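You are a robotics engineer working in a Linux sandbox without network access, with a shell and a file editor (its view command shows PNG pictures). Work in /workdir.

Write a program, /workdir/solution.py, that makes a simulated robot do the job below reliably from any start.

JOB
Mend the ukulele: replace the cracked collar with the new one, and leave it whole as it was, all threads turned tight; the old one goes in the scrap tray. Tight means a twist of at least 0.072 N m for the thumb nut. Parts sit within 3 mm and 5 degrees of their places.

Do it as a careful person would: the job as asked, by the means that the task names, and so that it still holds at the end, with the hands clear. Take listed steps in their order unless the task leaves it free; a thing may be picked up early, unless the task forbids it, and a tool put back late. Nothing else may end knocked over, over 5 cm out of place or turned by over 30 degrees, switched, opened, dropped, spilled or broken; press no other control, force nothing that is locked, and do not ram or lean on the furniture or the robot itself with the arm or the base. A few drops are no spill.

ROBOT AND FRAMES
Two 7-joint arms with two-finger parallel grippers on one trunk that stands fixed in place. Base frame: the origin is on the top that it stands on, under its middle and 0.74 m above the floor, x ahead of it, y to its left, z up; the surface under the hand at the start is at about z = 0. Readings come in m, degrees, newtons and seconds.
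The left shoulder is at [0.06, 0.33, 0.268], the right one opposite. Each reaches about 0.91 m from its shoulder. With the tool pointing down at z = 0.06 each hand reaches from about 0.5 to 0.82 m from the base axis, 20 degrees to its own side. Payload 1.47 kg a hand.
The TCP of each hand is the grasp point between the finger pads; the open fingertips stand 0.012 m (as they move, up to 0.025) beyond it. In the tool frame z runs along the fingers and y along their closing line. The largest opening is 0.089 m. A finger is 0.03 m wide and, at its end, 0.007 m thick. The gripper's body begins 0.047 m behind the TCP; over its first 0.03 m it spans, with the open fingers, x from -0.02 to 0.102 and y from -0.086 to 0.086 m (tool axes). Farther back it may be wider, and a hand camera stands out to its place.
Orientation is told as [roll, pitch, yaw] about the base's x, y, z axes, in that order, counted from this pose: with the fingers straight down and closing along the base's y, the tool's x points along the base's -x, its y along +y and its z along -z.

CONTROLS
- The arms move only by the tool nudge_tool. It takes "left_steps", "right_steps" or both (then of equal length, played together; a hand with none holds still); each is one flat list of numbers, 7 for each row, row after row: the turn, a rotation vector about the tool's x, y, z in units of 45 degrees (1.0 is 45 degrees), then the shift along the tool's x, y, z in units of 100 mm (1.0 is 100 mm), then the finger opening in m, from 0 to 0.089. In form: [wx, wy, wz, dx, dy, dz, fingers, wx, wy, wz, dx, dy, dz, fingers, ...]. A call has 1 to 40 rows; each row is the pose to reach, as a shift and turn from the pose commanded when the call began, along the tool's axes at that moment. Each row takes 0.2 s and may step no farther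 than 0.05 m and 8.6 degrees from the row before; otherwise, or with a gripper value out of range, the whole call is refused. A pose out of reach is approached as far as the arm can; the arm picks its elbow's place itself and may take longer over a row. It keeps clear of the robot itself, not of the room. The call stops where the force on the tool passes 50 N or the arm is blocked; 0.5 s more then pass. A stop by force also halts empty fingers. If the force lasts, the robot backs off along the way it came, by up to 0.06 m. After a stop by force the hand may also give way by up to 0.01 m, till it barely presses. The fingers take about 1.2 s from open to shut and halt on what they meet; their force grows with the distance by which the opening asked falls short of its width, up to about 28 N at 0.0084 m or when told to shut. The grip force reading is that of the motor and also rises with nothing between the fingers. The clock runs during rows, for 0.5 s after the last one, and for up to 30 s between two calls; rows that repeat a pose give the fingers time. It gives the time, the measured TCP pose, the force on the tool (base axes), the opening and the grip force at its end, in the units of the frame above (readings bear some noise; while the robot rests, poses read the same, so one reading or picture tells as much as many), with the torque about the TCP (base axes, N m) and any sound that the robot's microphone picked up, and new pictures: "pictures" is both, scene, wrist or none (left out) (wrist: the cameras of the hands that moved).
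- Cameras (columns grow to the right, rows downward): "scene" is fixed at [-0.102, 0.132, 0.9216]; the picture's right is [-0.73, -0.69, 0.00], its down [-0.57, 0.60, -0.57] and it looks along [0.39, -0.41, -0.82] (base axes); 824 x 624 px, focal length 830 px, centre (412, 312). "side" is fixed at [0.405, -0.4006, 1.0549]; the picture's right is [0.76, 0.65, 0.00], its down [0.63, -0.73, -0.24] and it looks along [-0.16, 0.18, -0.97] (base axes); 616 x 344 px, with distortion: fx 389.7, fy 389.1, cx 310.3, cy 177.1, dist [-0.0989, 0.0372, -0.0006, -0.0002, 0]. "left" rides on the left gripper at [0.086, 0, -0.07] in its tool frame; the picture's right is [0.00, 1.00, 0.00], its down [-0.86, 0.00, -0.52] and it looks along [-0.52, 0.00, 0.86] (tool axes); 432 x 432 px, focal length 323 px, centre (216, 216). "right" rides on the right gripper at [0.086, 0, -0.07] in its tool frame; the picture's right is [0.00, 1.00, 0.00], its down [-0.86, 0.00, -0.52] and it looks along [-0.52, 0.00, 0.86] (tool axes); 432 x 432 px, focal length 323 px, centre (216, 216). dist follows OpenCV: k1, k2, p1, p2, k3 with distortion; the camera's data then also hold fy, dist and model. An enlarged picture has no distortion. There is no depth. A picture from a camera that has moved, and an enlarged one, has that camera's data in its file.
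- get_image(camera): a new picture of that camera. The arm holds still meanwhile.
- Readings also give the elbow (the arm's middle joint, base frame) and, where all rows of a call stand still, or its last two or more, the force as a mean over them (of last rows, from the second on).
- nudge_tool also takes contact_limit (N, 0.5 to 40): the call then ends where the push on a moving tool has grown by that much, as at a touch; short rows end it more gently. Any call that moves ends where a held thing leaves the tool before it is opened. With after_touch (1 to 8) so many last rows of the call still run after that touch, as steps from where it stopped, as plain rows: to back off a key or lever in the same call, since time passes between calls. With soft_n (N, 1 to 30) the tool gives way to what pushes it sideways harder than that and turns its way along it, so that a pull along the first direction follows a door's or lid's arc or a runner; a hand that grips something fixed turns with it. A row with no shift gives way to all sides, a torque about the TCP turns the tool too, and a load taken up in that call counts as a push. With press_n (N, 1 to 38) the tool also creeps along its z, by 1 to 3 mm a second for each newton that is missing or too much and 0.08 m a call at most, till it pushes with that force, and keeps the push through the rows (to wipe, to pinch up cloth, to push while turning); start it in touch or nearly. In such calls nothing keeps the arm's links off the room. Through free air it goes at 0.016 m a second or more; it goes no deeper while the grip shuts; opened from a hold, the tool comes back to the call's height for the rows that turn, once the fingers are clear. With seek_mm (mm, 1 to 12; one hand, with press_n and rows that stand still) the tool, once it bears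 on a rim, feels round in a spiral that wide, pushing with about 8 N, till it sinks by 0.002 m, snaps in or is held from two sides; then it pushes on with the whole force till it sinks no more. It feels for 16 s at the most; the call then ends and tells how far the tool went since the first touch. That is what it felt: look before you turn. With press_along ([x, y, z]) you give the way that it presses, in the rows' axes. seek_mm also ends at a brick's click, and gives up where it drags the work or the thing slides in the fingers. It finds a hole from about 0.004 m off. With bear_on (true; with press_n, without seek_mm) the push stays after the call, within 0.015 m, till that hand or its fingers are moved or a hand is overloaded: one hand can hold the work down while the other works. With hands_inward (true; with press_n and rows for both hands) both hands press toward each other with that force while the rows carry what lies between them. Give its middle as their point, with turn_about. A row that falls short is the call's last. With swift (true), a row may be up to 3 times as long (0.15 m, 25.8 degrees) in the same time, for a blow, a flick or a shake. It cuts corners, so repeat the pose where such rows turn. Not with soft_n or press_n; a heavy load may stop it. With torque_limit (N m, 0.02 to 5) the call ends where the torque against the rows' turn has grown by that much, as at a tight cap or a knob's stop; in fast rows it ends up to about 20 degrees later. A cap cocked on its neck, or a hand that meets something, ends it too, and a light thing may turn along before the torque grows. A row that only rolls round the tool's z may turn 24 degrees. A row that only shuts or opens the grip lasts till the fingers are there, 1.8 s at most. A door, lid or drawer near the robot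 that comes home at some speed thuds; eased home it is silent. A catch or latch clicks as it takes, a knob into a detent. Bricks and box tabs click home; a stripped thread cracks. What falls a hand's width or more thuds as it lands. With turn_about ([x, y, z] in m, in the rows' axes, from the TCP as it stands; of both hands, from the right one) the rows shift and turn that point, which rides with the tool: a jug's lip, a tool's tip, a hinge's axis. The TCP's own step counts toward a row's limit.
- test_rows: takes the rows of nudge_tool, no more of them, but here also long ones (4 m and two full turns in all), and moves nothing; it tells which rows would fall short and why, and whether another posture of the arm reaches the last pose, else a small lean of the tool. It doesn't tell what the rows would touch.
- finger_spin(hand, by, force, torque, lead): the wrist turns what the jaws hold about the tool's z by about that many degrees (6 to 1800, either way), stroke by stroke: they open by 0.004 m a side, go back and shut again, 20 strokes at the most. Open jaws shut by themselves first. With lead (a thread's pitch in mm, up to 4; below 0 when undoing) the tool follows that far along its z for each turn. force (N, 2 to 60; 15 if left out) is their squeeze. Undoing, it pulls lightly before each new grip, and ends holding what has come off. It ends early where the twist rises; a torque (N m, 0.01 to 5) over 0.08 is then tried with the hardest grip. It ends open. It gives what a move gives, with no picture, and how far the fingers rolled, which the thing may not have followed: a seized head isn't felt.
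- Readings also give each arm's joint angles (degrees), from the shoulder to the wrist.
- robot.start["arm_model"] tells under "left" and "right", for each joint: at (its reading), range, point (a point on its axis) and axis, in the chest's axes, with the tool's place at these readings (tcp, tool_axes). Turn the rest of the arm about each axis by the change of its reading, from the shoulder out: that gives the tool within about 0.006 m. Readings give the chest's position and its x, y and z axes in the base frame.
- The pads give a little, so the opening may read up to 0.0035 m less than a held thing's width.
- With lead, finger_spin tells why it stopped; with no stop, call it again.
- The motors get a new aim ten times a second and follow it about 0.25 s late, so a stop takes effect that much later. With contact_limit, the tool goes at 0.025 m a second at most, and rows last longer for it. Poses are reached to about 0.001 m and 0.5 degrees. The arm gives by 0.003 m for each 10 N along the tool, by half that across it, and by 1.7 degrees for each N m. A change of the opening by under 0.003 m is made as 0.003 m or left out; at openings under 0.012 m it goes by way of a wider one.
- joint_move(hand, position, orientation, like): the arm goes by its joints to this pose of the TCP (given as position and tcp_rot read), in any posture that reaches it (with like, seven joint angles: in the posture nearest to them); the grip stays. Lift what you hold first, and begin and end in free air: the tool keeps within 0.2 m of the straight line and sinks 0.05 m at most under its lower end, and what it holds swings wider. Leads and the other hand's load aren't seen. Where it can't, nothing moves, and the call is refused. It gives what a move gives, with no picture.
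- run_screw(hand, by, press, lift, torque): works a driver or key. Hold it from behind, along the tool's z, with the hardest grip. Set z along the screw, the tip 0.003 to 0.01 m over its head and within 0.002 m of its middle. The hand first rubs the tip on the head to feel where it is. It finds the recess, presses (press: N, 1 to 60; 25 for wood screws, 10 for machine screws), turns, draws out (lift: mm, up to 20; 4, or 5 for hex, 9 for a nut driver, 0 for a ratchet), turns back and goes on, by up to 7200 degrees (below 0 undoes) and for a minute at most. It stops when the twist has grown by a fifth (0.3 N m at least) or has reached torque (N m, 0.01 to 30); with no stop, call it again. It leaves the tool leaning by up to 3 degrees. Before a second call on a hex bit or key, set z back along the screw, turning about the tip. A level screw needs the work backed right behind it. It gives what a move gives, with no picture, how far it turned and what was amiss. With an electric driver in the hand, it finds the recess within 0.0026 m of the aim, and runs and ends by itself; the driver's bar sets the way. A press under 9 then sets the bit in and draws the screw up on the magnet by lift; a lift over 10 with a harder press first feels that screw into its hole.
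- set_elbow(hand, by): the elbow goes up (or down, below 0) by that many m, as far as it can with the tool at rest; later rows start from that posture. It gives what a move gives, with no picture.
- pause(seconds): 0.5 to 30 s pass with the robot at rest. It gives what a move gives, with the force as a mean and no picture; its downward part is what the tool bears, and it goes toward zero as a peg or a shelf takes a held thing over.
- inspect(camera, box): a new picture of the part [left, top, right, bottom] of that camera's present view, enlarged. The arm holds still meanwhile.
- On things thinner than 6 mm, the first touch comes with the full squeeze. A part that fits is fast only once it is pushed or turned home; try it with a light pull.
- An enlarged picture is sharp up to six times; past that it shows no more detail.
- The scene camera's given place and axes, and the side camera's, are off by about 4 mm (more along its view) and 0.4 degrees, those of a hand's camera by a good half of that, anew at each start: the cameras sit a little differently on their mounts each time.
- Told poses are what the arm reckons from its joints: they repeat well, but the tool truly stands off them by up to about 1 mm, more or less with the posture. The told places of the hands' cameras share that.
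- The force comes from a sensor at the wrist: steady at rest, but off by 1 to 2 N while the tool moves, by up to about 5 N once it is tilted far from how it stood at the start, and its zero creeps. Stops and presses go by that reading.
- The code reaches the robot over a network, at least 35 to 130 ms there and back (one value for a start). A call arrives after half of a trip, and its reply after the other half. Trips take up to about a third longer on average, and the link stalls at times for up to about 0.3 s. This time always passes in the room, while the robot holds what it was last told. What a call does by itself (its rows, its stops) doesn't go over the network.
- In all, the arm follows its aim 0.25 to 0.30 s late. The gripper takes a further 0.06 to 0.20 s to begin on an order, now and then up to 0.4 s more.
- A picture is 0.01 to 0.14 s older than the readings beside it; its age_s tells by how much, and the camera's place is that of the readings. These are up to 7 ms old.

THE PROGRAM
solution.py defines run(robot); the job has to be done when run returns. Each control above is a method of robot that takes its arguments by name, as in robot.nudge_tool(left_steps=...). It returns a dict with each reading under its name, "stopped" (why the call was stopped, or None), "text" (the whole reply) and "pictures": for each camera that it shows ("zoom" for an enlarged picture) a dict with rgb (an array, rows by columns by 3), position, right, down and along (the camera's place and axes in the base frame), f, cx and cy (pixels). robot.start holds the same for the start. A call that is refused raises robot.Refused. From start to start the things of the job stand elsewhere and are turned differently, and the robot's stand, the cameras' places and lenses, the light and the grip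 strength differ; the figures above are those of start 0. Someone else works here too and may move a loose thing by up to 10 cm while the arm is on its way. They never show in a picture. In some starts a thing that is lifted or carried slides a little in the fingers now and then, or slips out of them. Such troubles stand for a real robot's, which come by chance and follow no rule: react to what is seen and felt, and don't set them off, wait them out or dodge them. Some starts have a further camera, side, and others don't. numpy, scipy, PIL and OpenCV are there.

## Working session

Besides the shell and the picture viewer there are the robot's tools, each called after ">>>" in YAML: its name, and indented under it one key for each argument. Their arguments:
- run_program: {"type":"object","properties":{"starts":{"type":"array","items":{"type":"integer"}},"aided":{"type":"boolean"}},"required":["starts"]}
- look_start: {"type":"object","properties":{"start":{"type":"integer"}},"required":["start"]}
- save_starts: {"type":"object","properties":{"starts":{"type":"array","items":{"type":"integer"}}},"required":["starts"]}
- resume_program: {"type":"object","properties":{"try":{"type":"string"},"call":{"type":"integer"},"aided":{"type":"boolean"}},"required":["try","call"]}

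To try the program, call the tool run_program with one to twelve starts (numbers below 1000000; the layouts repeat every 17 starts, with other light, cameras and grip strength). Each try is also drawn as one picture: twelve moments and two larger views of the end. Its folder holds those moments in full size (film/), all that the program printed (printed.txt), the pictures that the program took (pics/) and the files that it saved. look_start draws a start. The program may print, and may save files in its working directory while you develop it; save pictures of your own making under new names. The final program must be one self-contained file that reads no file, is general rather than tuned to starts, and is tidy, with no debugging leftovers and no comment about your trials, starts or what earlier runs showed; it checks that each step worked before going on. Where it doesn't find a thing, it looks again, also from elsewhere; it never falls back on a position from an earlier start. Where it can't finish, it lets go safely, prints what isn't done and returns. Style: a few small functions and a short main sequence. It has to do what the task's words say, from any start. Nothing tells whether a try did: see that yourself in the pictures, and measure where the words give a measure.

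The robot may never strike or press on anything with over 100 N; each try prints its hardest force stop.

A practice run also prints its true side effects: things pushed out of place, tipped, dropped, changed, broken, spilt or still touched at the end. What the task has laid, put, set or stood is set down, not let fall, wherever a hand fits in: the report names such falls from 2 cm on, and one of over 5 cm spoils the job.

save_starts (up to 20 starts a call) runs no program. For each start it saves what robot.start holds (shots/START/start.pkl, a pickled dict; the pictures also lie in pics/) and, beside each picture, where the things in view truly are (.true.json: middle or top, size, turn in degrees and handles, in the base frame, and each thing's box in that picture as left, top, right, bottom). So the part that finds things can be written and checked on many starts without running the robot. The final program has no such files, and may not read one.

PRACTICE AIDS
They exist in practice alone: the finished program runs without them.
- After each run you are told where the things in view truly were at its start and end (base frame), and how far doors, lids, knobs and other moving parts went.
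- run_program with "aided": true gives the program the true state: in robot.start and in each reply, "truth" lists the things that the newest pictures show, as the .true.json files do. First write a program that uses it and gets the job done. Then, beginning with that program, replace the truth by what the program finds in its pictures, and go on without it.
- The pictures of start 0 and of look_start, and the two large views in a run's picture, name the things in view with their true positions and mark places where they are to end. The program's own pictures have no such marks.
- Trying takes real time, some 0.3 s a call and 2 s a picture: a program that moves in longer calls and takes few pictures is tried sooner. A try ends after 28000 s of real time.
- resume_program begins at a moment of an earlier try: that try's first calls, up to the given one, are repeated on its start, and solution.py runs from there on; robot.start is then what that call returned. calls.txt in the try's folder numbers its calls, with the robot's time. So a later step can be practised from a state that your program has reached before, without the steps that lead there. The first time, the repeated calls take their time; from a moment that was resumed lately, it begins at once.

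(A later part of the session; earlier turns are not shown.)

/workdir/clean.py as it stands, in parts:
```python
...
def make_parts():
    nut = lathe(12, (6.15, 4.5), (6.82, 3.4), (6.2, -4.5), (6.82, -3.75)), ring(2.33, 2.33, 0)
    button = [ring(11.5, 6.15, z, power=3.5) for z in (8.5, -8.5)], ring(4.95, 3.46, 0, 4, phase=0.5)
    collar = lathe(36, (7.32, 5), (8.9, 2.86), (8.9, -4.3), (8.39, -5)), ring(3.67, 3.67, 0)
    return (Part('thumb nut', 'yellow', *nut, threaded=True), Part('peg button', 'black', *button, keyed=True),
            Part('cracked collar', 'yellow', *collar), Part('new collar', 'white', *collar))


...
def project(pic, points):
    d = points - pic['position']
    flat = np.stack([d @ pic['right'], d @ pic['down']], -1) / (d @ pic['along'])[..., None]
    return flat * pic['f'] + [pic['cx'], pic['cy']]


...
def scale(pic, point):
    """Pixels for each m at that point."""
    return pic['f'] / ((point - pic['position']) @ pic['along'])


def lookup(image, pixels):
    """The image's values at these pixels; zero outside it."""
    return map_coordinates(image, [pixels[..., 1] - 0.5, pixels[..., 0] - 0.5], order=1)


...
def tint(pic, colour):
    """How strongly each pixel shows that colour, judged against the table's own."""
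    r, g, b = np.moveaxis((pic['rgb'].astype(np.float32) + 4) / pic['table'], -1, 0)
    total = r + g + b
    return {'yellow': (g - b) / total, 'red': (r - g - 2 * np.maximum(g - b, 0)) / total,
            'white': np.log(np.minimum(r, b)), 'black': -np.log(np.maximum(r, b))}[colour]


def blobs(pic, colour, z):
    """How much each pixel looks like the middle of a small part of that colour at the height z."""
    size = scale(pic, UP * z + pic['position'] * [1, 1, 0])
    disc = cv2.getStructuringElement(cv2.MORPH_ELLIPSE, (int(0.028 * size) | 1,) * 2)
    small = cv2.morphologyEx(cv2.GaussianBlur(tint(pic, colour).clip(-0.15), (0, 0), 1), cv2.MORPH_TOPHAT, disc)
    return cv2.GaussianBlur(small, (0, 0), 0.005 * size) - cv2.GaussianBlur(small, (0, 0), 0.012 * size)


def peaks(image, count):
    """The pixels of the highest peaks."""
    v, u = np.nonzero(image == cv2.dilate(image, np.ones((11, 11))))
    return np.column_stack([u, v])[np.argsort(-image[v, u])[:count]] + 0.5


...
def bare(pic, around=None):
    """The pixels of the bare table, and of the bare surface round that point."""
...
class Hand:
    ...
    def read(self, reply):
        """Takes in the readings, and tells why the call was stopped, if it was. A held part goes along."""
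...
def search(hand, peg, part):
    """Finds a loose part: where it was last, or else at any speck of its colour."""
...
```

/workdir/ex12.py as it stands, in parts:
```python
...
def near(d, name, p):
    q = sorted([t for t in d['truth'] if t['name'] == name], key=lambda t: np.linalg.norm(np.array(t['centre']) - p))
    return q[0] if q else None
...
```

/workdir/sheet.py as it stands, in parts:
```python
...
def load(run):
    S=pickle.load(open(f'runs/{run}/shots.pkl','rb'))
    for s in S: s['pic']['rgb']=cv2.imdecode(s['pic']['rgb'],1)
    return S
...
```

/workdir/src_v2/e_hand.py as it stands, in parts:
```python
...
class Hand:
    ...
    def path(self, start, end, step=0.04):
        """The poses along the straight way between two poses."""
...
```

```bash
cd /workdir && for r in runs/054_start2{04,05,06,08,10,12}; do echo "== $r"; grep "sight peg button" $r/log.txt | tail -2 | cut -c1-150; done; echo; awk '/put_on new collar/{p=1} p' runs/054_start206/log.txt | grep -v " err \| J \[" | cut -c1-230 | sed -n 1,125p
```

```text
== runs/054_start204
 414.6   #167 [39] sight peg button held True [0.76] [294.1, -170.9, 98.9] yaw -0.2 tilt 0.2 [-0.5, 0.0, -5.8]
 424.2   #172 [40] sight peg button  True [0.81] [293.7, -170.8, 60.0] yaw 0.0 tilt 0.0 
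== runs/054_start205
 434.4   #190 [43] sight peg button held True [0.81] [243.3, -120.6, 99.9] yaw -0.8 tilt 0.2 [0.1, -0.5, -6.6]
 443.7   #195 [44] sight peg button  True [0.87] [243.5, -120.8, 61.3] yaw -1.6 tilt 0.0 
== runs/054_start206
 644.1   #285 [108] sight peg button held True [0.79] [257.7, -196.7, 98.5] yaw 45.3 tilt 0.3 [0.1, 0.2, -5.7]
 659.7   #291 [109] sight peg button  True [0.81] [257.5, -196.8, 60.8] yaw 45.4 tilt 0.0 
== runs/054_start208
 439.9   #181 [44] sight peg button held True [0.82] [194.0, -121.7, 99.4] yaw 0.7 tilt 0.5 [0.0, 0.4, -6.1]
 449.7   #186 [45] sight peg button  True [0.86] [193.9, -121.5, 61.5] yaw 0.8 tilt 0.0 
== runs/054_start210
 421.3   #170 [41] sight peg button held True [0.82] [195.3, -171.1, 98.0] yaw -0.0 tilt 0.0 [0.7, -0.2, -5.2]
 430.7   #175 [42] sight peg button  True [0.9] [194.5, -170.9, 60.2] yaw 0.1 tilt 0.0 
== runs/054_start212
 403.3   #168 [39] sight peg button held True [0.73] [243.8, -170.4, 97.8] yaw -0.5 tilt 0.2 [-0.3, 0.4, -5.9]
 412.6   #173 [40] sight peg button  True [0.82] [243.8, -170.7, 60.5] yaw -0.5 tilt 0.0 

 342.0 #116 put_on new collar
 342.0 #116 pick new collar
 342.0 #116 search new collar
 344.9   #119 JM left 1.9s [20, 13, 28, 88, 17, 102, -130] [303.3, -50.1, 331.8] [0.2, -0.1, -0.1] [0.1, 30.8, 0.0] None
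 346.7   #122 [27] sight new collar  True [0.25, 0.66, 0.23] [352.9, 49.6, 84.1] yaw -36.8 tilt 90.0 
 350.4   #124 [28] sight new collar  True [0.11, 0.58, 0.15] [359.1, 52.7, 78.1] yaw -40.7 tilt 90.0 
 352.9   #126 [29] sight new collar  False [0.1, 0.25, 0.1] [2.7, -312.9, 27.3] yaw -223.2 tilt 90.0 
 352.9   #127 [30] sight new collar  False [0.12, 0.37, 0.18] [404.7, -29.5, 8.9] yaw -144.4 tilt 90.0 
 352.9   #128 [31] sight new collar  False [0.17, 0.29, 0.17] [486.6, 72.6, 62.2] yaw -40.6 tilt 90.0 
 352.9   #129 [32] sight new collar  False [0.16, 0.33, 0.21] [511.5, 122.7, 44.8] yaw -73.7 tilt 90.0 
 352.9   #130 [33] sight new collar  False [0.2, 0.34, 0.24] [492.4, -49.9, 27.0] yaw -262.5 tilt 90.0 
 352.9   #131 [34] sight new collar  False [0.13, 0.43, 0.2] [360.3, -29.8, 20.9] yaw 51.5 tilt 90.0 
 352.9   #132 [35] sight new collar  False [0.08, 0.25, 0.09] [412.9, 184.1, 84.7] yaw -61.7 tilt 90.0 
 352.9   #133 [36] sight new collar  False [0.14, 0.39, 0.15] [413.4, -74.1, 36.2] yaw 48.7 tilt 90.0 
 352.9   #134 [37] sight new collar  False [0.15, 0.64, 0.16] [320.8, 4.8, 8.9] yaw -37.1 tilt 90.0 
 352.9   #135 [38] sight new collar  False [0.1, 0.4, 0.11] [400.2, -60.8, 8.9] yaw 53.3 tilt 90.0 
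 352.9   #136 [39] sight new collar  False [0.24, 0.49, 0.26] [24.5, -287.6, 8.9] yaw -210.0 tilt 90.0 
 352.9   #137 [40] sight new collar  False [0.07, 0.33, 0.12] [519.7, -100.9, 17.7] yaw -138.5 tilt 90.0 
 352.9   #138 [41] sight new collar  False [0.17, 0.31, 0.2] [482.9, -4.2, 8.9] yaw -52.4 tilt 90.0 
 386.2   #140 JM left 33.3s [23, 36, 49, 63, 2, 103, -112] [303.0, -149.9, 331.7] [-0.1, 0.1, -0.2] [0.0, 30.9, -0.2] None
 387.2   #143 [43] sight new collar  False [0.16, 0.44, 0.15] [397.7, -11.4, 33.9] yaw -205.3 tilt 90.0 
 387.2   #144 [44] sight new collar  False [0.09, 0.25, 0.1] [414.5, 89.4, 69.2] yaw -62.0 tilt 90.0 
 387.2   #145 [45] sight new collar  False [0.2, 0.25, 0.19] [365.6, -23.5, 80.0] yaw 18.8 tilt 0.0 
 387.2   #146 [46] sight new collar  False [0.31, 0.46, 0.35] [121.6, -336.2, 78.4] yaw -237.6 tilt 90.0 
 387.2   #147 [47] sight new collar  False [0.2, 0.35, 0.25] [487.8, 23.1, 8.9] yaw -224.6 tilt 90.0 
 387.2   #148 [48] sight new collar  False [0.09, 0.36, 0.12] [483.3, 4.3, 64.8] yaw 50.5 tilt 90.0 
 387.2   #149 [49] sight new collar  False [0.29, 0.53, 0.29] [147.0, -303.5, 101.1] yaw -39.3 tilt 90.0 
 387.2   #150 [50] sight new collar  False [0.12, 0.62, 0.08] [332.5, 29.8, 8.9] yaw -29.2 tilt 90.0 
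 387.2   #151 [51] sight new collar  False [0.19, 0.62, 0.24] [362.2, 75.5, 72.2] yaw -29.4 tilt 90.0 
 387.2   #152 [52] sight new collar  False [0.12, 0.61, 0.19] [353.7, 64.7, 37.6] yaw -31.1 tilt 90.0 
 387.2   #153 [53] sight new collar  False [0.28, 0.44, 0.27] [393.7, 82.3, 35.8] yaw -29.3 tilt 90.0 
 387.2   #154 [54] sight new collar  False [0.16, 0.32, 0.15] [361.5, -40.5, 29.3] yaw 51.5 tilt 90.0 
 387.2   #155 [55] sight new collar  False [-0.0, 0.33, 0.06] [400.1, -59.2, 8.9] yaw 52.5 tilt 90.0 
 387.2   #156 [56] sight new collar  False [0.09, 0.43, 0.14] [101.7, -360.3, 54.4] yaw -219.6 tilt 90.0 
 428.1   #158 JM left 40.9s [15, 8, 18, 92, 15, 107, -146] [363.1, 60.2, 331.7] [-0.0, 0.2, -0.2] [0.1, 31.2, 0.1] None
 429.1   #161 [58] sight new collar  False [0.67, 0.76, 0.67] [236.9, -162.9, 8.9] yaw 8.6 tilt 90.0 
 429.1   #162 [59] sight new collar  False [0.16, 0.22, 0.14] [517.8, 163.3, 38.4] yaw 25.0 tilt 0.0 
 429.1   #163 [60] sight new collar  False [0.27, 0.52, 0.29] [560.9, 90.6, 63.0] yaw -231.1 tilt 90.0 
 429.1   #164 [61] sight new collar  False [0.21, 0.38, 0.25] [489.4, -96.0, 8.9] yaw -136.6 tilt 90.0 
 429.1   #165 [62] sight new collar  False [0.19, 0.41, 0.21] [477.9, -70.9, 37.1] yaw 43.4 tilt 90.0 
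 429.1   #166 [63] sight new collar  False [0.16, 0.6, 0.14] [350.5, 41.4, 59.4] yaw -42.5 tilt 90.0 
 429.1   #167 [64] sight new collar  False [0.18, 0.44, 0.25] [536.9, 111.5, 38.3] yaw -104.7 tilt 90.0 
 429.1   #168 [65] sight new collar  False [0.63, 0.47, 0.62] [201.2, -200.5, 5.0] yaw -3.4 tilt 0.0 
 429.1   #169 [66] sight new collar  False [0.23, 0.4, 0.22] [478.8, 144.8, 86.6] yaw -44.3 tilt 90.0 
 429.1   #170 [67] sight new collar  False [0.09, 0.24, 0.09] [476.9, 303.9, 67.1] yaw -63.8 tilt 90.0 
 429.1   #171 [68] sight new collar  False [0.09, 0.45, 0.1] [369.2, -35.3, 22.9] yaw -125.9 tilt 90.0 
 429.1   #172 [69] sight new collar  False [0.15, 0.15, 0.15] [585.5, 128.0, 18.5] yaw 22.1 tilt 0.0 
 429.1   #173 [70] sight new collar  False [0.04, 0.09, 0.07] [400.4, -81.2, 233.8] yaw -0.8 tilt 0.0 
 429.1   #174 [71] sight new collar  False [0.15, 0.38, 0.13] [542.1, 100.8, 56.1] yaw -53.4 tilt 90.0 
 471.3   #176 JM left 42.2s [65, -5, -14, 108, 23, 97, -129] [213.1, -19.8, 331.4] [-0.0, 0.2, -0.5] [0.0, 31.1, 0.0] None
 472.3   #179 [73] sight new collar  False [0.1, 0.42, 0.26] [392.7, 61.0, 29.4] yaw -226.6 tilt 90.0 
 472.3   #180 [74] sight new collar  False [0.2, 0.27, 0.2] [404.3, -24.7, 23.3] yaw 1.3 tilt 0.0 
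 472.3   #181 [75] sight new collar  False [0.18, 0.37, 0.19] [369.0, -33.1, 8.9] yaw 47.9 tilt 90.0 
 472.3   #182 [76] sight new collar  False [0.14, 0.34, 0.17] [301.7, -0.0, 59.3] yaw -230.9 tilt 90.0 
 472.3   #183 [77] sight new collar  False [0.23, 0.4, 0.14] [15.1, 140.3, 57.0] yaw -124.3 tilt 90.0 
 472.3   #184 [78] sight new collar  False [0.1, 0.28, 0.14] [415.0, -74.7, 26.0] yaw -131.4 tilt 90.0 
 472.3   #185 [79] sight new collar  False [0.09, 0.34, 0.12] [401.8, -61.4, 8.9] yaw 50.6 tilt 90.0 
 472.3   #186 [80] sight new collar  False [0.22, 0.52, 0.24] [38.0, -263.8, 45.9] yaw -222.2 tilt 90.0 
 472.3   #187 [81] sight new collar  False [0.08, 0.22, 0.1] [339.4, 242.8, 35.5] yaw -61.9 tilt 90.0 
 472.3   #188 [82] sight new collar  True [0.96] [132.3, -216.9, 6.5] yaw 2.5 tilt 0.0 
 497.5   #190 [83] sight new collar  True [0.97] [132.2, -216.9, 6.6] yaw 5.2 tilt 0.0 
 498.8 #191 roomiest [132.2, -216.9, 6.6]
 498.8    pose [132.2, -216.9, 6.6] [0.0, 0.0, 0.0] 20
 498.8 REFUSED joint_move it found no way there; nothing moved
 500.1 TROUBLE in pick the hand cannot get there
 500.1 TROUBLE in put_on the hand cannot get there
 501.8 #194 put_on new collar
 501.8 #194 pick new collar
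 501.8 #194 search new collar
 503.6   #196 JM left 1.8s [20, 13, 28, 88, 18, 102, -130] [303.4, -49.6, 332.3] [0.3, 0.4, 0.4] [-0.1, 31.0, -0.1] None
 504.7   #199 [85] sight new collar  True [0.97] [131.7, -216.7, 7.0] yaw -1.3 tilt 0.0 
 506.1   #201 [86] sight new collar  True [0.97] [131.7, -217.2, 6.5] yaw 4.9 tilt 0.0 
 507.3 #202 roomiest [131.7, -217.2, 6.5]
 507.3    pose [131.7, -217.2, 6.5] [0.0, 0.0, 0.0] -145
 513.0   #204 JM left 5.7s [82, 19, 1, 104, 0, 57, 118] [131.5, -217.0, 159.8] [-0.2, 0.2, -0.7] [0.0, 0.1, -144.9] None
 514.6   #206 [87] sight new collar  True [0.97] [133.0, -218.1, 8.7] yaw 4.7 tilt 0.0 
 518.7 #207 nudge_tool {'contact_limit': 5}  [133.0, -218.1, 52.3] [-0.2, -0.1, -144.9] gap 0.0355 F [-0.1, -0.2, -0.1] 
 518.7   #208 [88] sight new collar  True [0.9] [132.9, -217.4, 9.3] yaw 0.5 tilt 0.0 
 520.6 #209 nudge_tool {'contact_limit': 5}  [132.7, -217.1, 32.1] [-0.2, -0.1, -149.5] gap 0.0355 F [0.1, -0.4, -0.3] 
 525.0 #211 put new collar [257.7, -196.8, 46.8]
 530.4   #213 JM left 4.2s [67, 21, 3, 101, -1, 58, -64] [257.4, -196.7, 159.9] [-0.3, 0.1, -0.6] [0.1, -0.1, 45.3] None
 531.6   #215 [89] sight new collar held True [0.78] [256.7, -197.2, 94.5] yaw 5.7 tilt 0.8 [0.7, -0.1, -2.3]
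 538.1 #217 nudge_tool {'contact_limit': 3}  [257.9, -196.3, 70.1] [-0.7, -0.5, 45.3] gap 0.0178 F [0.2, -0.3, 0.0] stopped in row 22 (left hand): the force on the tool changed
 541.0   #220 [90] sight new collar  True [0.78] [257.6, -197.0, 47.0] yaw 2.0 tilt 0.0 
 542.3 #221 put_on peg button
 542.3 #221 pick peg button
 542.3 #221 search peg button
 545.5   #224 JM left 2.1s [20, 13, 30, 88, 17, 102, -130] [303.1, -49.6, 332.0] [-0.0, 0.4, 0.1] [-0.1, 31.0, 0.0] None
 547.4   #227 [92] sight peg button  True [0.91] [269.6, 72.2, 8.5] yaw -195.1 tilt 0.0 
 550.4   #229 [93] sight peg button  True [0.9] [269.7, 72.2, 8.5] yaw -195.1 tilt 0.0 
 552.9 #230 roomiest [269.7, 72.2, 8.5]
 552.9    pose [269.7, 72.2, 8.5] [0.0, 0.0, 0.0] -195
 557.0   #232 JM left 4.1s [49, -22, 2, 150, 1, 52, 35] [269.3, 72.4, 160.3] [-0.4, 0.2, -0.2] [0.0, 0.0, 164.9] None
 558.6   #234 [94] sight peg button  True [0.92] [270.2, 69.8, 8.7] yaw -194.9 tilt 0.0 
 563.1 #235 nudge_tool {'contact_limit': 5}  [269.8, 69.9, 77.2] [-0.3, 0.5, 164.4] gap 0.03 F [-0.3, -0.3, 0.0] stopped in row 12 (left hand): the force on the tool changed
 563.1 TROUBLE in pick something is in the way of the fingers
 563.1 TROUBLE in put_on something is in the way of the fingers
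 564.5 #236 put_on peg button
 564.5 #236 pick peg button
 564.5 #236 search peg button
 568.6   #238 JM left 4.1s [22, 12, 27, 88, 18, 102, -130] [303.5, -50.1, 331.3] [0.4, -0.1, -0.6] [0.1, 30.8, 0.0] None
 570.7   #241 [96] sight peg button  True [0.91] [269.5, 72.3, 8.5] yaw -195.1 tilt 0.0 
 573.5   #243 [97] sight peg button  True [0.91] [269.7, 72.1, 8.5] yaw -195.4 tilt 0.0 
 576.2 #244 roomiest [269.7, 72.1, 8.5]
 576.2    pose [260.0, 74.8, 8.5] [-9.6, 2.7, 0.0] -195
 580.3   #246 JM left 4.1s [50, -24, 2, 152, 1, 52, 36] [259.8, 75.3, 160.3] [-0.2, 0.5, -0.2] [-0.2, 0.1, 164.7] None
 582.1   #248 [98] sight peg button  True [0.92] [270.3, 69.8, 8.8] yaw -194.9 tilt 0.0 
 587.0 #249 nudge_tool {'contact_limit': 5}  [260.1, 71.9, 67.3] [-0.3, 0.5, 164.2] gap 0.03 F [0.2, -0.2, -0.2] stopped in row 14 (left hand): the force on the tool changed
 587.0 TROUBLE in pick something is in the way of the fingers
 587.0 TROUBLE in put_on something is in the way of the fingers
 588.4 #250 put_on peg button
 588.4 #250 pick peg button
 588.4 #250 search peg button
 592.5   #252 JM left 4.1s [22, 13, 27, 87, 18, 102, -130] [303.0, -50.3, 331.9] [-0.1, -0.3, 0.0] [0.0, 30.9, -0.1] None
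 594.5   #255 [100] sight peg button  True [0.9] [269.9, 71.5, 8.5] yaw -195.1 tilt 0.0 
 597.5   #257 [101] sight peg button  True [0.91] [269.6, 72.2, 8.5] yaw -195.2 tilt 0.0 
 600.0 #258 roomiest [269.6, 72.2, 8.5]
 600.0    pose [279.2, 69.6, 8.5] [9.6, -2.6, 0.0] -195
 604.1   #260 JM left 4.1s [48, -20, 2, 149, 1, 51, 34] [278.8, 69.8, 160.5] [-0.4, 0.2, 0.0] [-0.2, 0.1, 164.7] None
 605.6   #262 [102] sight peg button  True [0.91] [270.0, 69.7, 8.5] yaw -194.8 tilt 0.0 
 610.2 #263 nudge_tool {'contact_limit': 5}  [279.5, 67.0, 73.5] [-0.1, 0.6, 164.5] gap 0.0303 F [-2.5, -1.0, 2.8] stopped in row 13 (left hand): the force on the tool changed
 610.2 TROUBLE in pick something is in the way of the fingers
 610.2 TROUBLE in put_on something is in the way of the fingers
 611.6 #264 put_on peg button
 611.6 #264 pick peg button
```

View /workdir/runs/054_start206/film.png

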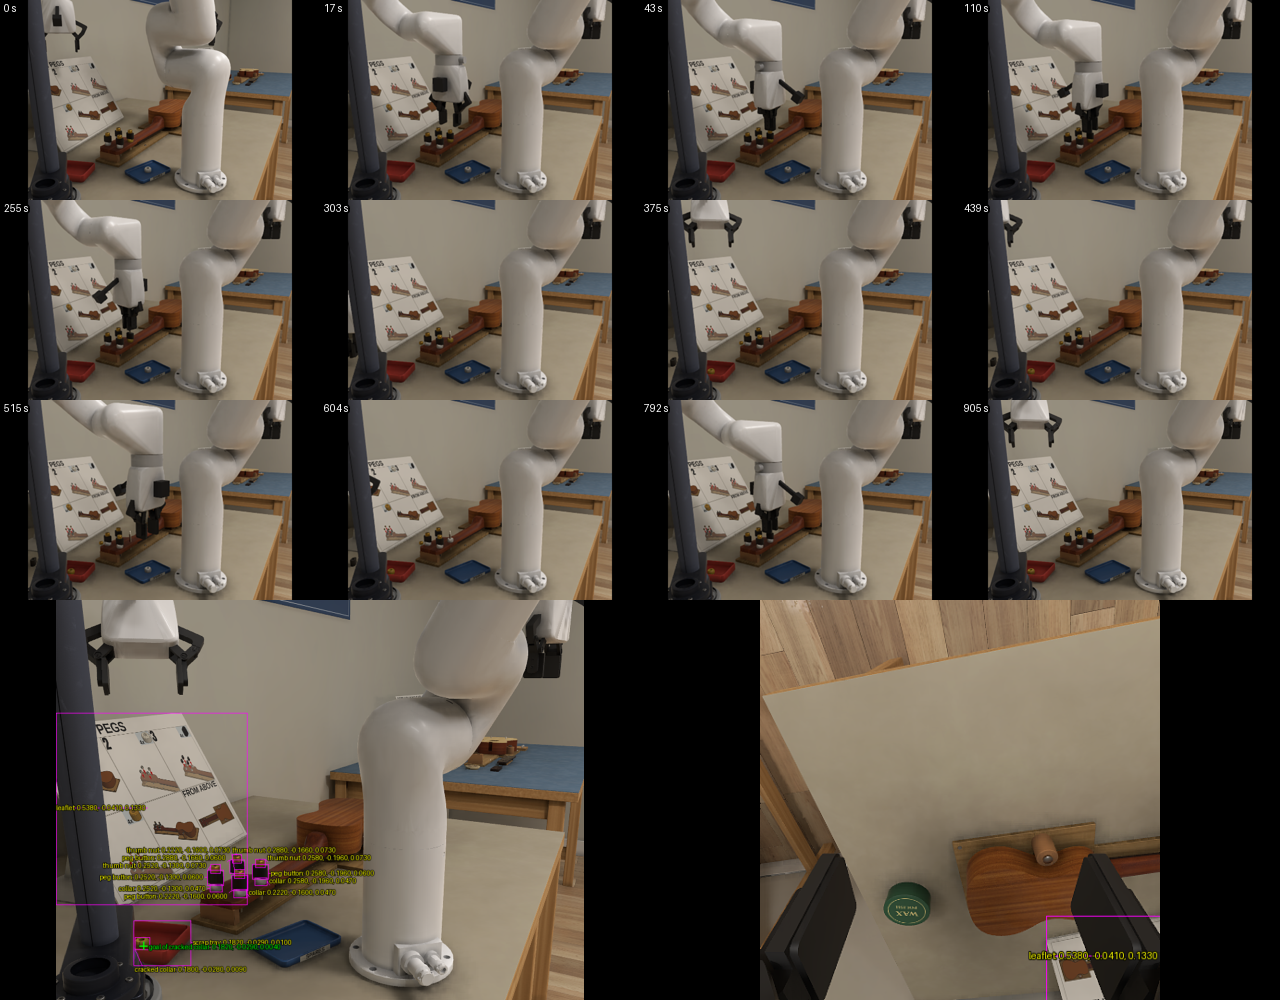

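```bash
cd /workdir && cat > rank206.py <<'E'
import pickle, cv2, numpy as np
import clean as C
S=pickle.load(open('runs/054_start206/shots.pkl','rb'))
nut,button,old,new=C.make_parts()
true=np.array([0.133,-0.217,0.009])
tiles=[]
for k in (26,42,57,72):
    pic=dict(S[k]['pic']); pic['rgb']=cv2.imdecode(pic['rgb'],1)
    im=C.blobs(pic,'white',0); px=C.peaks(im,60); val=C.lookup(im,px)
    t=C.project(pic,true); d=np.linalg.norm(px-t,axis=1)
    print(k,'true px',t.round(),'rank',d.argmin(),'dist',d.min().round(1),'val',val[d.argmin()].round(3),'top',val[:16].round(3), 'table', pic['table'])
    v=cv2.resize(np.ascontiguousarray(pic['rgb'][...,::-1]),None,fx=1.4,fy=1.4)
    for i,p in enumerate(px[:14]): cv2.putText(v,str(i),tuple((p*1.4).astype(int).tolist()),0,0.45,(0,0,255),1)
    tiles.append(v)
cv2.imwrite('m_206.png',np.vstack([np.hstack(tiles[:2]),np.hstack(tiles[2:])]))
E
python3 rank206.py
```

```text
26 true px [ 88. 114.] rank 15 dist 2.4 val 0.086 top [0.365 0.236 0.219 0.205 0.202 0.184 0.182 0.13  0.112 0.106 0.105 0.096
 0.088 0.087 0.087 0.086] table [111.  98.  82.]
42 true px [165. 114.] rank 19 dist 2.4 val 0.101 top [0.316 0.288 0.272 0.242 0.239 0.23  0.211 0.211 0.207 0.204 0.166 0.162
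 0.155 0.147 0.144 0.129] table [108.  95.  80.]
57 true px [ 5. 70.] rank 32 dist 5.5 val 0.061 top [0.368 0.358 0.338 0.338 0.335 0.314 0.277 0.27  0.217 0.209 0.178 0.167
 0.162 0.158 0.144 0.144] table [106.  94.  79.]
72 true px [ 67. 183.] rank 9 dist 2.0 val 0.098 top [0.349 0.25  0.167 0.154 0.126 0.115 0.114 0.113 0.111 0.098 0.096 0.092
 0.088 0.077 0.076 0.062] table [113. 100.  84.]
```

View /workdir/m_206.png

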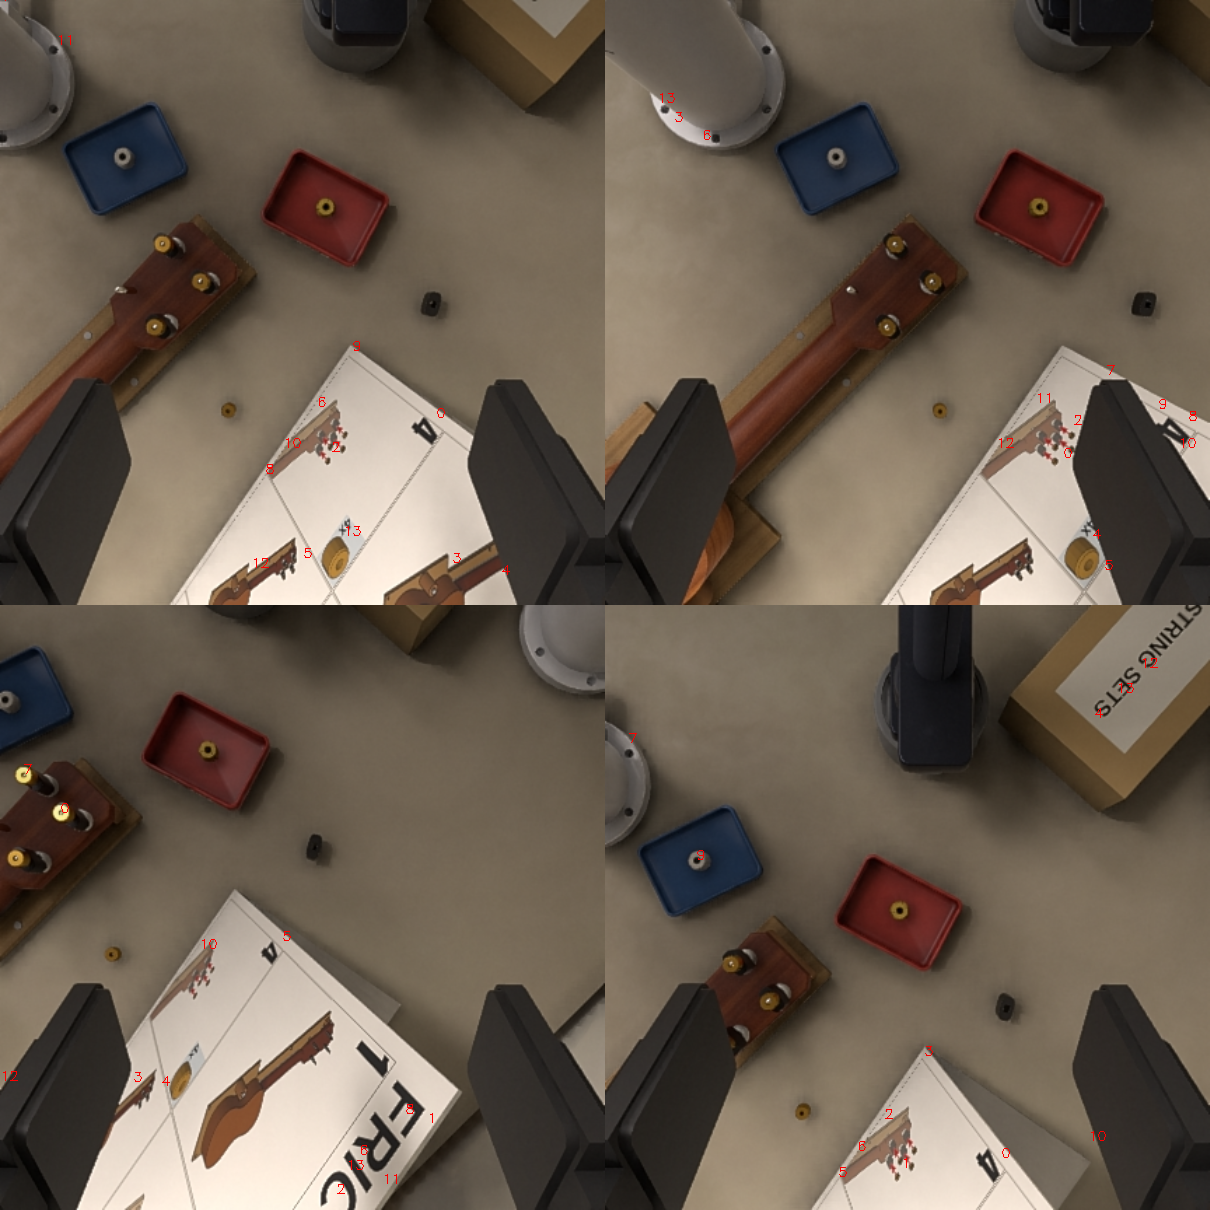

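```bash
cd /workdir && cat > mkset.py <<'E'
import pickle, cv2, numpy as np, glob, re, os, json
out=[]
for r in sorted(glob.glob('runs/*/')):
    if not (os.path.exists(r+'shots.pkl') and os.path.exists(r+'log.txt')): continue
    try: S=pickle.load(open(r+'shots.pkl','rb'))
    except Exception as e: continue
    name=None; ids=[]; lastc={}
    for l in open(r+'log.txt'):
        m=re.search(r'#\S+ search (.+)$',l)
        if m: name=m.group(1).strip(); ids=[]; prior=lastc.get(name); continue
        m=re.search(r'\[(\d+)\] sight (thumb nut|peg button|cracked collar|new collar) +(held )?(True|False) \[[^\]]*\] (\[[^\]]*\])',l)
        if m:
            if name: ids.append(int(m.group(1)))
            elif m.group(4)=='True': lastc[m.group(2)]=np.array(eval(m.group(5)))/1000
        m=re.search(r'roomiest (\[[^\]]*\])',l)
        if m and name and ids:
            c=np.array(eval(m.group(1)))/1000
            for k in range(ids[0]-1,ids[-1]):
                if S[k]['point'] is None and 'table' in S[k]['pic']:
                    out.append(dict(run=r,k=k,name=name,true=c,prior=prior,pic=S[k]['pic']))
            name=None
        if 'TROUBLE' in l: name=None
pickle.dump(out,open('speckset.pkl','wb'))
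from collections import Counter
print(len(out),Counter(o['name'] for o in out))
E
python3 mkset.py; cat > evspeck.py <<'E'
import pickle, cv2, numpy as np, sys, glob
import clean as C
D=pickle.load(open('speckset.pkl','rb'))
parts={p.name:p for p in C.make_parts()}
for d in D: d['pic']=dict(d['pic'],rgb=cv2.imdecode(d['pic']['rgb'],1))
def base(pic,col): return C.blobs(pic,col,0)
def lone(c,s):
    def f(pic,col):
        size=C.scale(pic,pic['position']*[1,1,0])
        return C.blobs(pic,col,0)/(1+c*cv2.GaussianBlur(C.tint(pic,col).clip(0),(0,0),s*size))
    return f
for label,f in [('base',base)]+[(f'c{c} s{s}',lone(c,s)) for c in (5,10,20) for s in (0.02,0.03)]:
    R={}
    for d in D:
        pic=d['pic']; p=parts[d['name']]; t=C.project(pic,d['true'])
        if t.min()<12 or t.max()>420: continue
        im=f(pic,p.colour); px=C.peaks(im,60); near=np.linalg.norm(px-t,axis=1)<9
        R.setdefault(p.name,[]).append(int(near.argmax()) if near.any() else 99)
    print(label)
    for n,r in R.items(): print('   ',n,len(r),'mean',round(np.mean(np.minimum(r,20)),2),'worst',sorted(r)[::-1][:14])
E
python3 evspeck.py
```

```text
230 Counter({'thumb nut': 101, 'peg button': 68, 'new collar': 61})
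base
    peg button 68 mean 0.18 worst [2, 2, 1, 1, 1, 1, 1, 1, 1, 1, 0, 0, 0, 0]
    new collar 60 mean 3.12 worst [19, 15, 14, 9, 9, 7, 7, 7, 6, 6, 6, 5, 5, 5]
    thumb nut 101 mean 1.2 worst [4, 3, 2, 2, 2, 2, 2, 2, 2, 2, 2, 2, 2, 2]
c5 s0.02
    peg button 68 mean 0.06 worst [1, 1, 1, 1, 0, 0, 0, 0, 0, 0, 0, 0, 0, 0]
    new collar 60 mean 0.7 worst [8, 6, 5, 3, 2, 2, 2, 2, 2, 1, 1, 1, 1, 1]
    thumb nut 101 mean 1.05 worst [3, 2, 2, 2, 2, 2, 2, 2, 2, 2, 1, 1, 1, 1]
c5 s0.03
    peg button 68 mean 0.01 worst [1, 0, 0, 0, 0, 0, 0, 0, 0, 0, 0, 0, 0, 0]
    new collar 60 mean 0.72 worst [9, 6, 5, 2, 2, 2, 2, 2, 1, 1, 1, 1, 1, 1]
    thumb nut 101 mean 1.06 worst [3, 3, 2, 2, 2, 2, 2, 2, 2, 2, 1, 1, 1, 1]
c10 s0.02
    peg button 68 mean 0.12 worst [2, 2, 1, 1, 1, 1, 0, 0, 0, 0, 0, 0, 0, 0]
    new collar 60 mean 0.37 worst [4, 3, 3, 2, 2, 2, 1, 1, 1, 1, 1, 1, 0, 0]
    thumb nut 101 mean 0.9 worst [3, 2, 2, 2, 1, 1, 1, 1, 1, 1, 1, 1, 1, 1]
c10 s0.03
    peg button 68 mean 0.0 worst [0, 0, 0, 0, 0, 0, 0, 0, 0, 0, 0, 0, 0, 0]
    new collar 60 mean 0.37 worst [3, 3, 3, 2, 2, 2, 1, 1, 1, 1, 1, 1, 1, 0]
    thumb nut 101 mean 1.0 worst [3, 2, 2, 2, 2, 1, 1, 1, 1, 1, 1, 1, 1, 1]
c20 s0.02
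    peg button 68 mean 0.69 worst [6, 3, 3, 3, 3, 2, 2, 2, 2, 1, 1, 1, 1, 1]
    new collar 60 mean 0.45 worst [6, 5, 4, 3, 2, 2, 1, 1, 1, 1, 1, 0, 0, 0]
    thumb nut 101 mean 0.62 worst [2, 2, 1, 1, 1, 1, 1, 1, 1, 1, 1, 1, 1, 1]
c20 s0.03
    peg button 68 mean 0.1 worst [1, 1, 1, 1, 1, 1, 1, 0, 0, 0, 0, 0, 0, 0]
    new collar 60 mean 0.37 worst [3, 3, 2, 2, 2, 2, 1, 1, 1, 1, 1, 1, 1, 1]
    thumb nut 101 mean 0.81 worst [3, 2, 2, 1, 1, 1, 1, 1, 1, 1, 1, 1, 1, 1]
```

```bash
cd /workdir && cat > evspeck2.py <<'E'
import pickle, cv2, numpy as np, sys, glob
import clean as C
D=pickle.load(open('speckset.pkl','rb'))
parts={p.name:p for p in C.make_parts()}
for d in D: d['pic']=dict(d['pic'],rgb=cv2.imdecode(d['pic']['rgb'],1))
def make(clip,c=10,s=0.03):
    def f(pic,col):
        size=C.scale(pic,pic['position']*[1,1,0]); t=C.tint(pic,col)
        disc = cv2.getStructuringElement(cv2.MORPH_ELLIPSE, (int(0.028 * size) | 1,) * 2)
        small = cv2.morphologyEx(cv2.GaussianBlur(t.clip(clip), (0, 0), 1), cv2.MORPH_TOPHAT, disc)
        b=cv2.GaussianBlur(small, (0, 0), 0.005 * size) - cv2.GaussianBlur(small, (0, 0), 0.012 * size)
        return b/(1+c*cv2.GaussianBlur(t.clip(0),(0,0),s*size))
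    return f
yy,xx=np.mgrid[:432,:432]
for dim in (1,0.8,0.6):
  for label,f in [('old',make(-0.15,0))]+[(f'clip{c}',make(c)) for c in (-0.15,-0.3,-0.5,-0.8)]:
    R={}
    for d in D:
        pic=d['pic']; p=parts[d['name']]; t=C.project(pic,d['true'])
        if t.min()<12 or t.max()>420: continue
        m=1-(1-dim)*np.exp(-((xx-t[0])**2+(yy-t[1])**2)/2/60**2)
        pic=dict(pic,rgb=(pic['rgb']*m[...,None]).astype(np.uint8))
        im=f(pic,p.colour); px=C.peaks(im,60); near=np.linalg.norm(px-t,axis=1)<9
        R.setdefault(p.name,[]).append(int(near.argmax()) if near.any() else 99)
    print('dim',dim,label,' | '.join(f"{n} {np.mean(np.minimum(r,20)):.2f} {sorted(r)[::-1][:6]}" for n,r in R.items()))
E
python3 evspeck2.py
```

```text
dim 1 old peg button 0.18 [2, 2, 1, 1, 1, 1] | new collar 3.12 [19, 15, 14, 9, 9, 7] | thumb nut 1.20 [4, 3, 2, 2, 2, 2]
dim 1 clip-0.15 peg button 0.00 [0, 0, 0, 0, 0, 0] | new collar 0.37 [3, 3, 3, 2, 2, 2] | thumb nut 1.00 [3, 2, 2, 2, 2, 1]
dim 1 clip-0.3 peg button 0.07 [1, 1, 1, 1, 1, 0] | new collar 0.62 [6, 6, 3, 3, 3, 3] | thumb nut 1.01 [3, 2, 2, 2, 2, 1]
dim 1 clip-0.5 peg button 0.22 [2, 2, 2, 1, 1, 1] | new collar 1.52 [17, 15, 8, 8, 8, 7] | thumb nut 1.01 [3, 2, 2, 2, 2, 1]
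dim 1 clip-0.8 peg button 0.54 [3, 3, 2, 2, 2, 2] | new collar 2.97 [22, 22, 16, 15, 15, 15] | thumb nut 1.01 [3, 2, 2, 2, 2, 1]
dim 0.8 old peg button 0.25 [2, 2, 1, 1, 1, 1] | new collar 9.28 [41, 32, 32, 21, 19, 17] | thumb nut 1.24 [4, 3, 3, 2, 2, 2]
dim 0.8 clip-0.15 peg button 1.18 [8, 7, 6, 5, 5, 5] | new collar 1.67 [21, 20, 15, 12, 6, 5] | thumb nut 0.99 [3, 2, 2, 2, 2, 1]
dim 0.8 clip-0.3 peg button 1.63 [10, 9, 6, 5, 5, 5] | new collar 0.63 [8, 8, 7, 3, 2, 1] | thumb nut 1.00 [3, 2, 2, 2, 2, 1]
dim 0.8 clip-0.5 peg button 2.32 [11, 11, 9, 9, 8, 8] | new collar 0.42 [6, 4, 2, 2, 2, 1] | thumb nut 1.00 [3, 2, 2, 2, 2, 1]
dim 0.8 clip-0.8 peg button 3.40 [13, 13, 11, 10, 10, 9] | new collar 0.97 [8, 6, 5, 4, 4, 4] | thumb nut 1.00 [3, 2, 2, 2, 2, 1]
dim 0.6 old peg button 0.31 [2, 2, 2, 1, 1, 1] | new collar 18.62 [99, 99, 99, 99, 99, 99] | thumb nut 1.33 [4, 3, 3, 3, 3, 3]
dim 0.6 clip-0.15 peg button 6.68 [18, 15, 14, 14, 14, 14] | new collar 13.55 [99, 99, 99, 99, 99, 99] | thumb nut 1.05 [3, 3, 2, 2, 2, 2]
dim 0.6 clip-0.3 peg button 7.69 [18, 16, 16, 15, 15, 14] | new collar 6.87 [99, 99, 99, 54, 26, 23] | thumb nut 1.06 [3, 3, 2, 2, 2, 2]
dim 0.6 clip-0.5 peg button 9.60 [20, 18, 18, 17, 16, 16] | new collar 2.75 [19, 18, 17, 17, 9, 8] | thumb nut 1.06 [3, 3, 2, 2, 2, 2]
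dim 0.6 clip-0.8 peg button 10.34 [22, 18, 18, 18, 18, 18] | new collar 1.52 [8, 7, 6, 6, 5, 4] | thumb nut 1.06 [3, 3, 2, 2, 2, 2]
```

```bash
cd /workdir && python3 - <<'E'
s=open('evspeck2.py').read()
s=s.replace("cv2.GaussianBlur(t.clip(0),(0,0),s*size)","cv2.GaussianBlur(C.tint(pic,'white').clip(0),(0,0),s*size)")
s=s.replace("[(f'clip{c}',make(c)) for c in (-0.15,-0.3,-0.5,-0.8)]","[(f'clip{c} k{k}',make(c,k)) for c in (-0.15,-0.3,-0.4) for k in (10,20)]")
open('evspeck3.py','w').write(s)
E
python3 evspeck3.py
```

```text
dim 1 old peg button 0.18 [2, 2, 1, 1, 1, 1] | new collar 3.12 [19, 15, 14, 9, 9, 7] | thumb nut 1.20 [4, 3, 2, 2, 2, 2]
dim 1 clip-0.15 k10 peg button 1.54 [14, 12, 10, 7, 6, 6] | new collar 0.37 [3, 3, 3, 2, 2, 2] | thumb nut 3.70 [10, 7, 7, 7, 6, 5]
dim 1 clip-0.15 k20 peg button 4.54 [30, 27, 21, 21, 20, 16] | new collar 0.37 [3, 3, 2, 2, 2, 2] | thumb nut 5.43 [18, 10, 10, 9, 9, 8]
dim 1 clip-0.3 k10 peg button 1.56 [14, 12, 10, 7, 7, 6] | new collar 0.62 [6, 6, 3, 3, 3, 3] | thumb nut 3.71 [10, 7, 7, 7, 6, 5]
dim 1 clip-0.3 k20 peg button 4.57 [31, 30, 21, 21, 20, 16] | new collar 1.05 [12, 11, 7, 6, 6, 4] | thumb nut 5.44 [18, 10, 10, 9, 9, 8]
dim 1 clip-0.4 k10 peg button 1.57 [15, 12, 10, 7, 7, 6] | new collar 1.10 [16, 13, 6, 5, 4, 4] | thumb nut 3.71 [10, 7, 7, 7, 6, 5]
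dim 1 clip-0.4 k20 peg button 4.59 [31, 30, 21, 21, 20, 16] | new collar 1.82 [16, 14, 11, 10, 9, 9] | thumb nut 5.44 [18, 10, 10, 9, 9, 8]
dim 0.8 old peg button 0.25 [2, 2, 1, 1, 1, 1] | new collar 9.28 [41, 32, 32, 21, 19, 17] | thumb nut 1.24 [4, 3, 3, 2, 2, 2]
dim 0.8 clip-0.15 k10 peg button 0.07 [1, 1, 1, 1, 1, 0] | new collar 1.67 [21, 20, 15, 12, 6, 5] | thumb nut 1.12 [4, 4, 2, 2, 2, 2]
dim 0.8 clip-0.15 k20 peg button 0.06 [2, 1, 1, 0, 0, 0] | new collar 0.97 [15, 14, 10, 8, 3, 2] | thumb nut 1.10 [4, 4, 2, 2, 2, 2]
dim 0.8 clip-0.3 k10 peg button 0.07 [1, 1, 1, 1, 1, 0] | new collar 0.63 [8, 8, 7, 3, 2, 1] | thumb nut 1.14 [4, 4, 2, 2, 2, 2]
dim 0.8 clip-0.3 k20 peg button 0.06 [2, 1, 1, 0, 0, 0] | new collar 0.28 [5, 5, 2, 1, 1, 1] | thumb nut 1.12 [4, 4, 2, 2, 2, 2]
dim 0.8 clip-0.4 k10 peg button 0.07 [1, 1, 1, 1, 1, 0] | new collar 0.38 [6, 4, 3, 1, 1, 1] | thumb nut 1.14 [4, 4, 2, 2, 2, 2]
dim 0.8 clip-0.4 k20 peg button 0.06 [2, 1, 1, 0, 0, 0] | new collar 0.18 [5, 4, 1, 1, 0, 0] | thumb nut 1.12 [4, 4, 2, 2, 2, 2]
dim 0.6 old peg button 0.31 [2, 2, 2, 1, 1, 1] | new collar 18.62 [99, 99, 99, 99, 99, 99] | thumb nut 1.33 [4, 3, 3, 3, 3, 3]
dim 0.6 clip-0.15 k10 peg button 0.07 [1, 1, 1, 1, 1, 0] | new collar 13.55 [99, 99, 99, 99, 99, 99] | thumb nut 1.14 [4, 2, 2, 2, 2, 2]
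dim 0.6 clip-0.15 k20 peg button 0.07 [1, 1, 1, 1, 1, 0] | new collar 9.78 [99, 99, 99, 99, 99, 99] | thumb nut 1.10 [3, 2, 2, 2, 2, 2]
dim 0.6 clip-0.3 k10 peg button 0.07 [1, 1, 1, 1, 1, 0] | new collar 6.87 [99, 99, 99, 54, 26, 23] | thumb nut 1.16 [4, 2, 2, 2, 2, 2]
dim 0.6 clip-0.3 k20 peg button 0.07 [1, 1, 1, 1, 1, 0] | new collar 4.95 [99, 99, 55, 47, 21, 20] | thumb nut 1.12 [3, 2, 2, 2, 2, 2]
dim 0.6 clip-0.4 k10 peg button 0.07 [1, 1, 1, 1, 1, 0] | new collar 4.32 [40, 28, 27, 27, 16, 15] | thumb nut 1.16 [4, 2, 2, 2, 2, 2]
dim 0.6 clip-0.4 k20 peg button 0.07 [1, 1, 1, 1, 1, 0] | new collar 3.28 [32, 23, 23, 22, 11, 10] | thumb nut 1.12 [3, 2, 2, 2, 2, 2]
```

```bash
cd /workdir && cat > evspeck4.py <<'E'
import pickle, cv2, numpy as np, sys, glob
import clean as C
D=[d for d in pickle.load(open('speckset.pkl','rb')) if d['name']=='new collar']
for d in D: d['pic']=dict(d['pic'],rgb=cv2.imdecode(d['pic']['rgb'],1))
# the same collars pasted onto the bare table, to stand for a dropped or moved one
rng=np.random.default_rng(0); yy,xx=np.mgrid[:432,:432]; E=[]
for d in D:
    pic=d['pic']; t=C.project(pic,d['true'])
    if t.min()<20 or t.max()>410: continue
    room=cv2.distanceTransform(np.pad(C.bare(pic),1),cv2.DIST_L2,5)[1:-1,1:-1]; v,u=np.nonzero(room[:300]>12); k=rng.integers(len(u))
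    sh=np.roll(pic['rgb'],(v[k]-int(t[1]),u[k]-int(t[0])),(0,1)).astype(float)
    gain=max(1,pic['rgb'][v[k],u[k]].sum()/pic['table'].sum())
    m=(np.hypot(xx-u[k],yy-v[k])<6.3)[...,None]
    E.append(dict(pic=dict(pic,rgb=np.where(m,(sh*gain).clip(0,255),pic['rgb']).astype(np.uint8)),px=np.array([u[k],v[k]])))
    d['px']=t
D=[d for d in D if 'px' in d]
def make(kind,s=22,c=10,clip=-0.15):
    def f(pic):
        size=C.scale(pic,pic['position']*[1,1,0]); t0=C.tint(pic,'white'); t=t0
        if kind in('local','both'): t=t0-cv2.GaussianBlur(t0,(0,0),s)
        if kind in('local2','both2'): t=t0-cv2.GaussianBlur(t0.clip(-0.5),(0,0),s)
        disc = cv2.getStructuringElement(cv2.MORPH_ELLIPSE, (int(0.028 * size) | 1,) * 2)
        small = cv2.morphologyEx(cv2.GaussianBlur(t.clip(clip), (0, 0), 1), cv2.MORPH_TOPHAT, disc)
        b=cv2.GaussianBlur(small, (0, 0), 0.005 * size) - cv2.GaussianBlur(small, (0, 0), 0.012 * size)
        return b/(1+c*cv2.GaussianBlur(t0.clip(0),(0,0),22)) if kind in('lone','both','both2') else b
    return f
for label,f in [('old',make('old')),('lone',make('lone')),('lone-.3',make('lone',clip=-0.3)),('lone5-.3',make('lone',c=5,clip=-0.3)),('local',make('local')),('local2',make('local2')),('both',make('both')),('both2',make('both2')),('both2 c5',make('both2',c=5))]:
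    line=[]
    for S,dim in ((D,1),(D,0.8),(D,0.6),(E,1),(E,0.8)):
        r=[]
        for d in S:
            t=d['px']; m=1-(1-dim)*np.exp(-((xx-t[0])**2+(yy-t[1])**2)/2/60**2)
            px=C.peaks(f(dict(d['pic'],rgb=(d['pic']['rgb']*m[...,None]).astype(np.uint8))),60); near=np.linalg.norm(px-t,axis=1)<9
            r.append(int(near.argmax()) if near.any() else 99)
        line.append(f"{np.mean(np.minimum(r,20)):.1f} {sorted(r)[::-1][:4]}")
    print(f'{label:9}',' | '.join(line))
E
python3 evspeck4.py
```

```text
old       3.1 [19, 15, 14, 9] | 9.3 [41, 32, 32, 21] | 18.6 [99, 99, 99, 99] | 10.0 [33, 26, 22, 22] | 10.8 [33, 32, 29, 22]
lone      0.4 [3, 3, 3, 2] | 1.7 [21, 20, 15, 12] | 13.6 [99, 99, 99, 99] | 8.4 [26, 26, 26, 23] | 3.2 [22, 18, 17, 17]
lone-.3   0.6 [6, 6, 3, 3] | 0.6 [8, 8, 7, 3] | 6.9 [99, 99, 99, 54] | 11.7 [33, 33, 31, 29] | 4.4 [29, 25, 19, 18]
lone5-.3  0.7 [8, 7, 4, 3] | 1.2 [14, 13, 12, 6] | 10.3 [99, 99, 99, 99] | 10.9 [34, 29, 26, 22] | 5.8 [34, 22, 21, 20]
local     3.5 [20, 19, 18, 18] | 3.8 [20, 20, 19, 19] | 4.2 [21, 20, 20, 20] | 18.2 [99, 99, 99, 99] | 18.4 [99, 99, 99, 99]
local2    1.4 [8, 8, 7, 7] | 1.9 [10, 9, 8, 7] | 4.2 [20, 18, 17, 13] | 11.2 [59, 50, 46, 46] | 11.2 [59, 52, 46, 45]
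both      4.7 [38, 36, 34, 33] | 2.7 [15, 15, 14, 13] | 2.4 [13, 13, 12, 12] | 18.7 [99, 99, 99, 99] | 17.0 [99, 99, 99, 99]
both2     1.5 [12, 11, 9, 9] | 0.3 [2, 2, 2, 2] | 0.9 [8, 8, 7, 3] | 14.2 [99, 53, 51, 48] | 7.5 [45, 41, 34, 30]
both2 c5  1.1 [9, 8, 7, 6] | 0.4 [2, 2, 2, 2] | 1.3 [11, 10, 8, 8] | 12.9 [99, 54, 47, 42] | 7.9 [46, 43, 36, 30]
```

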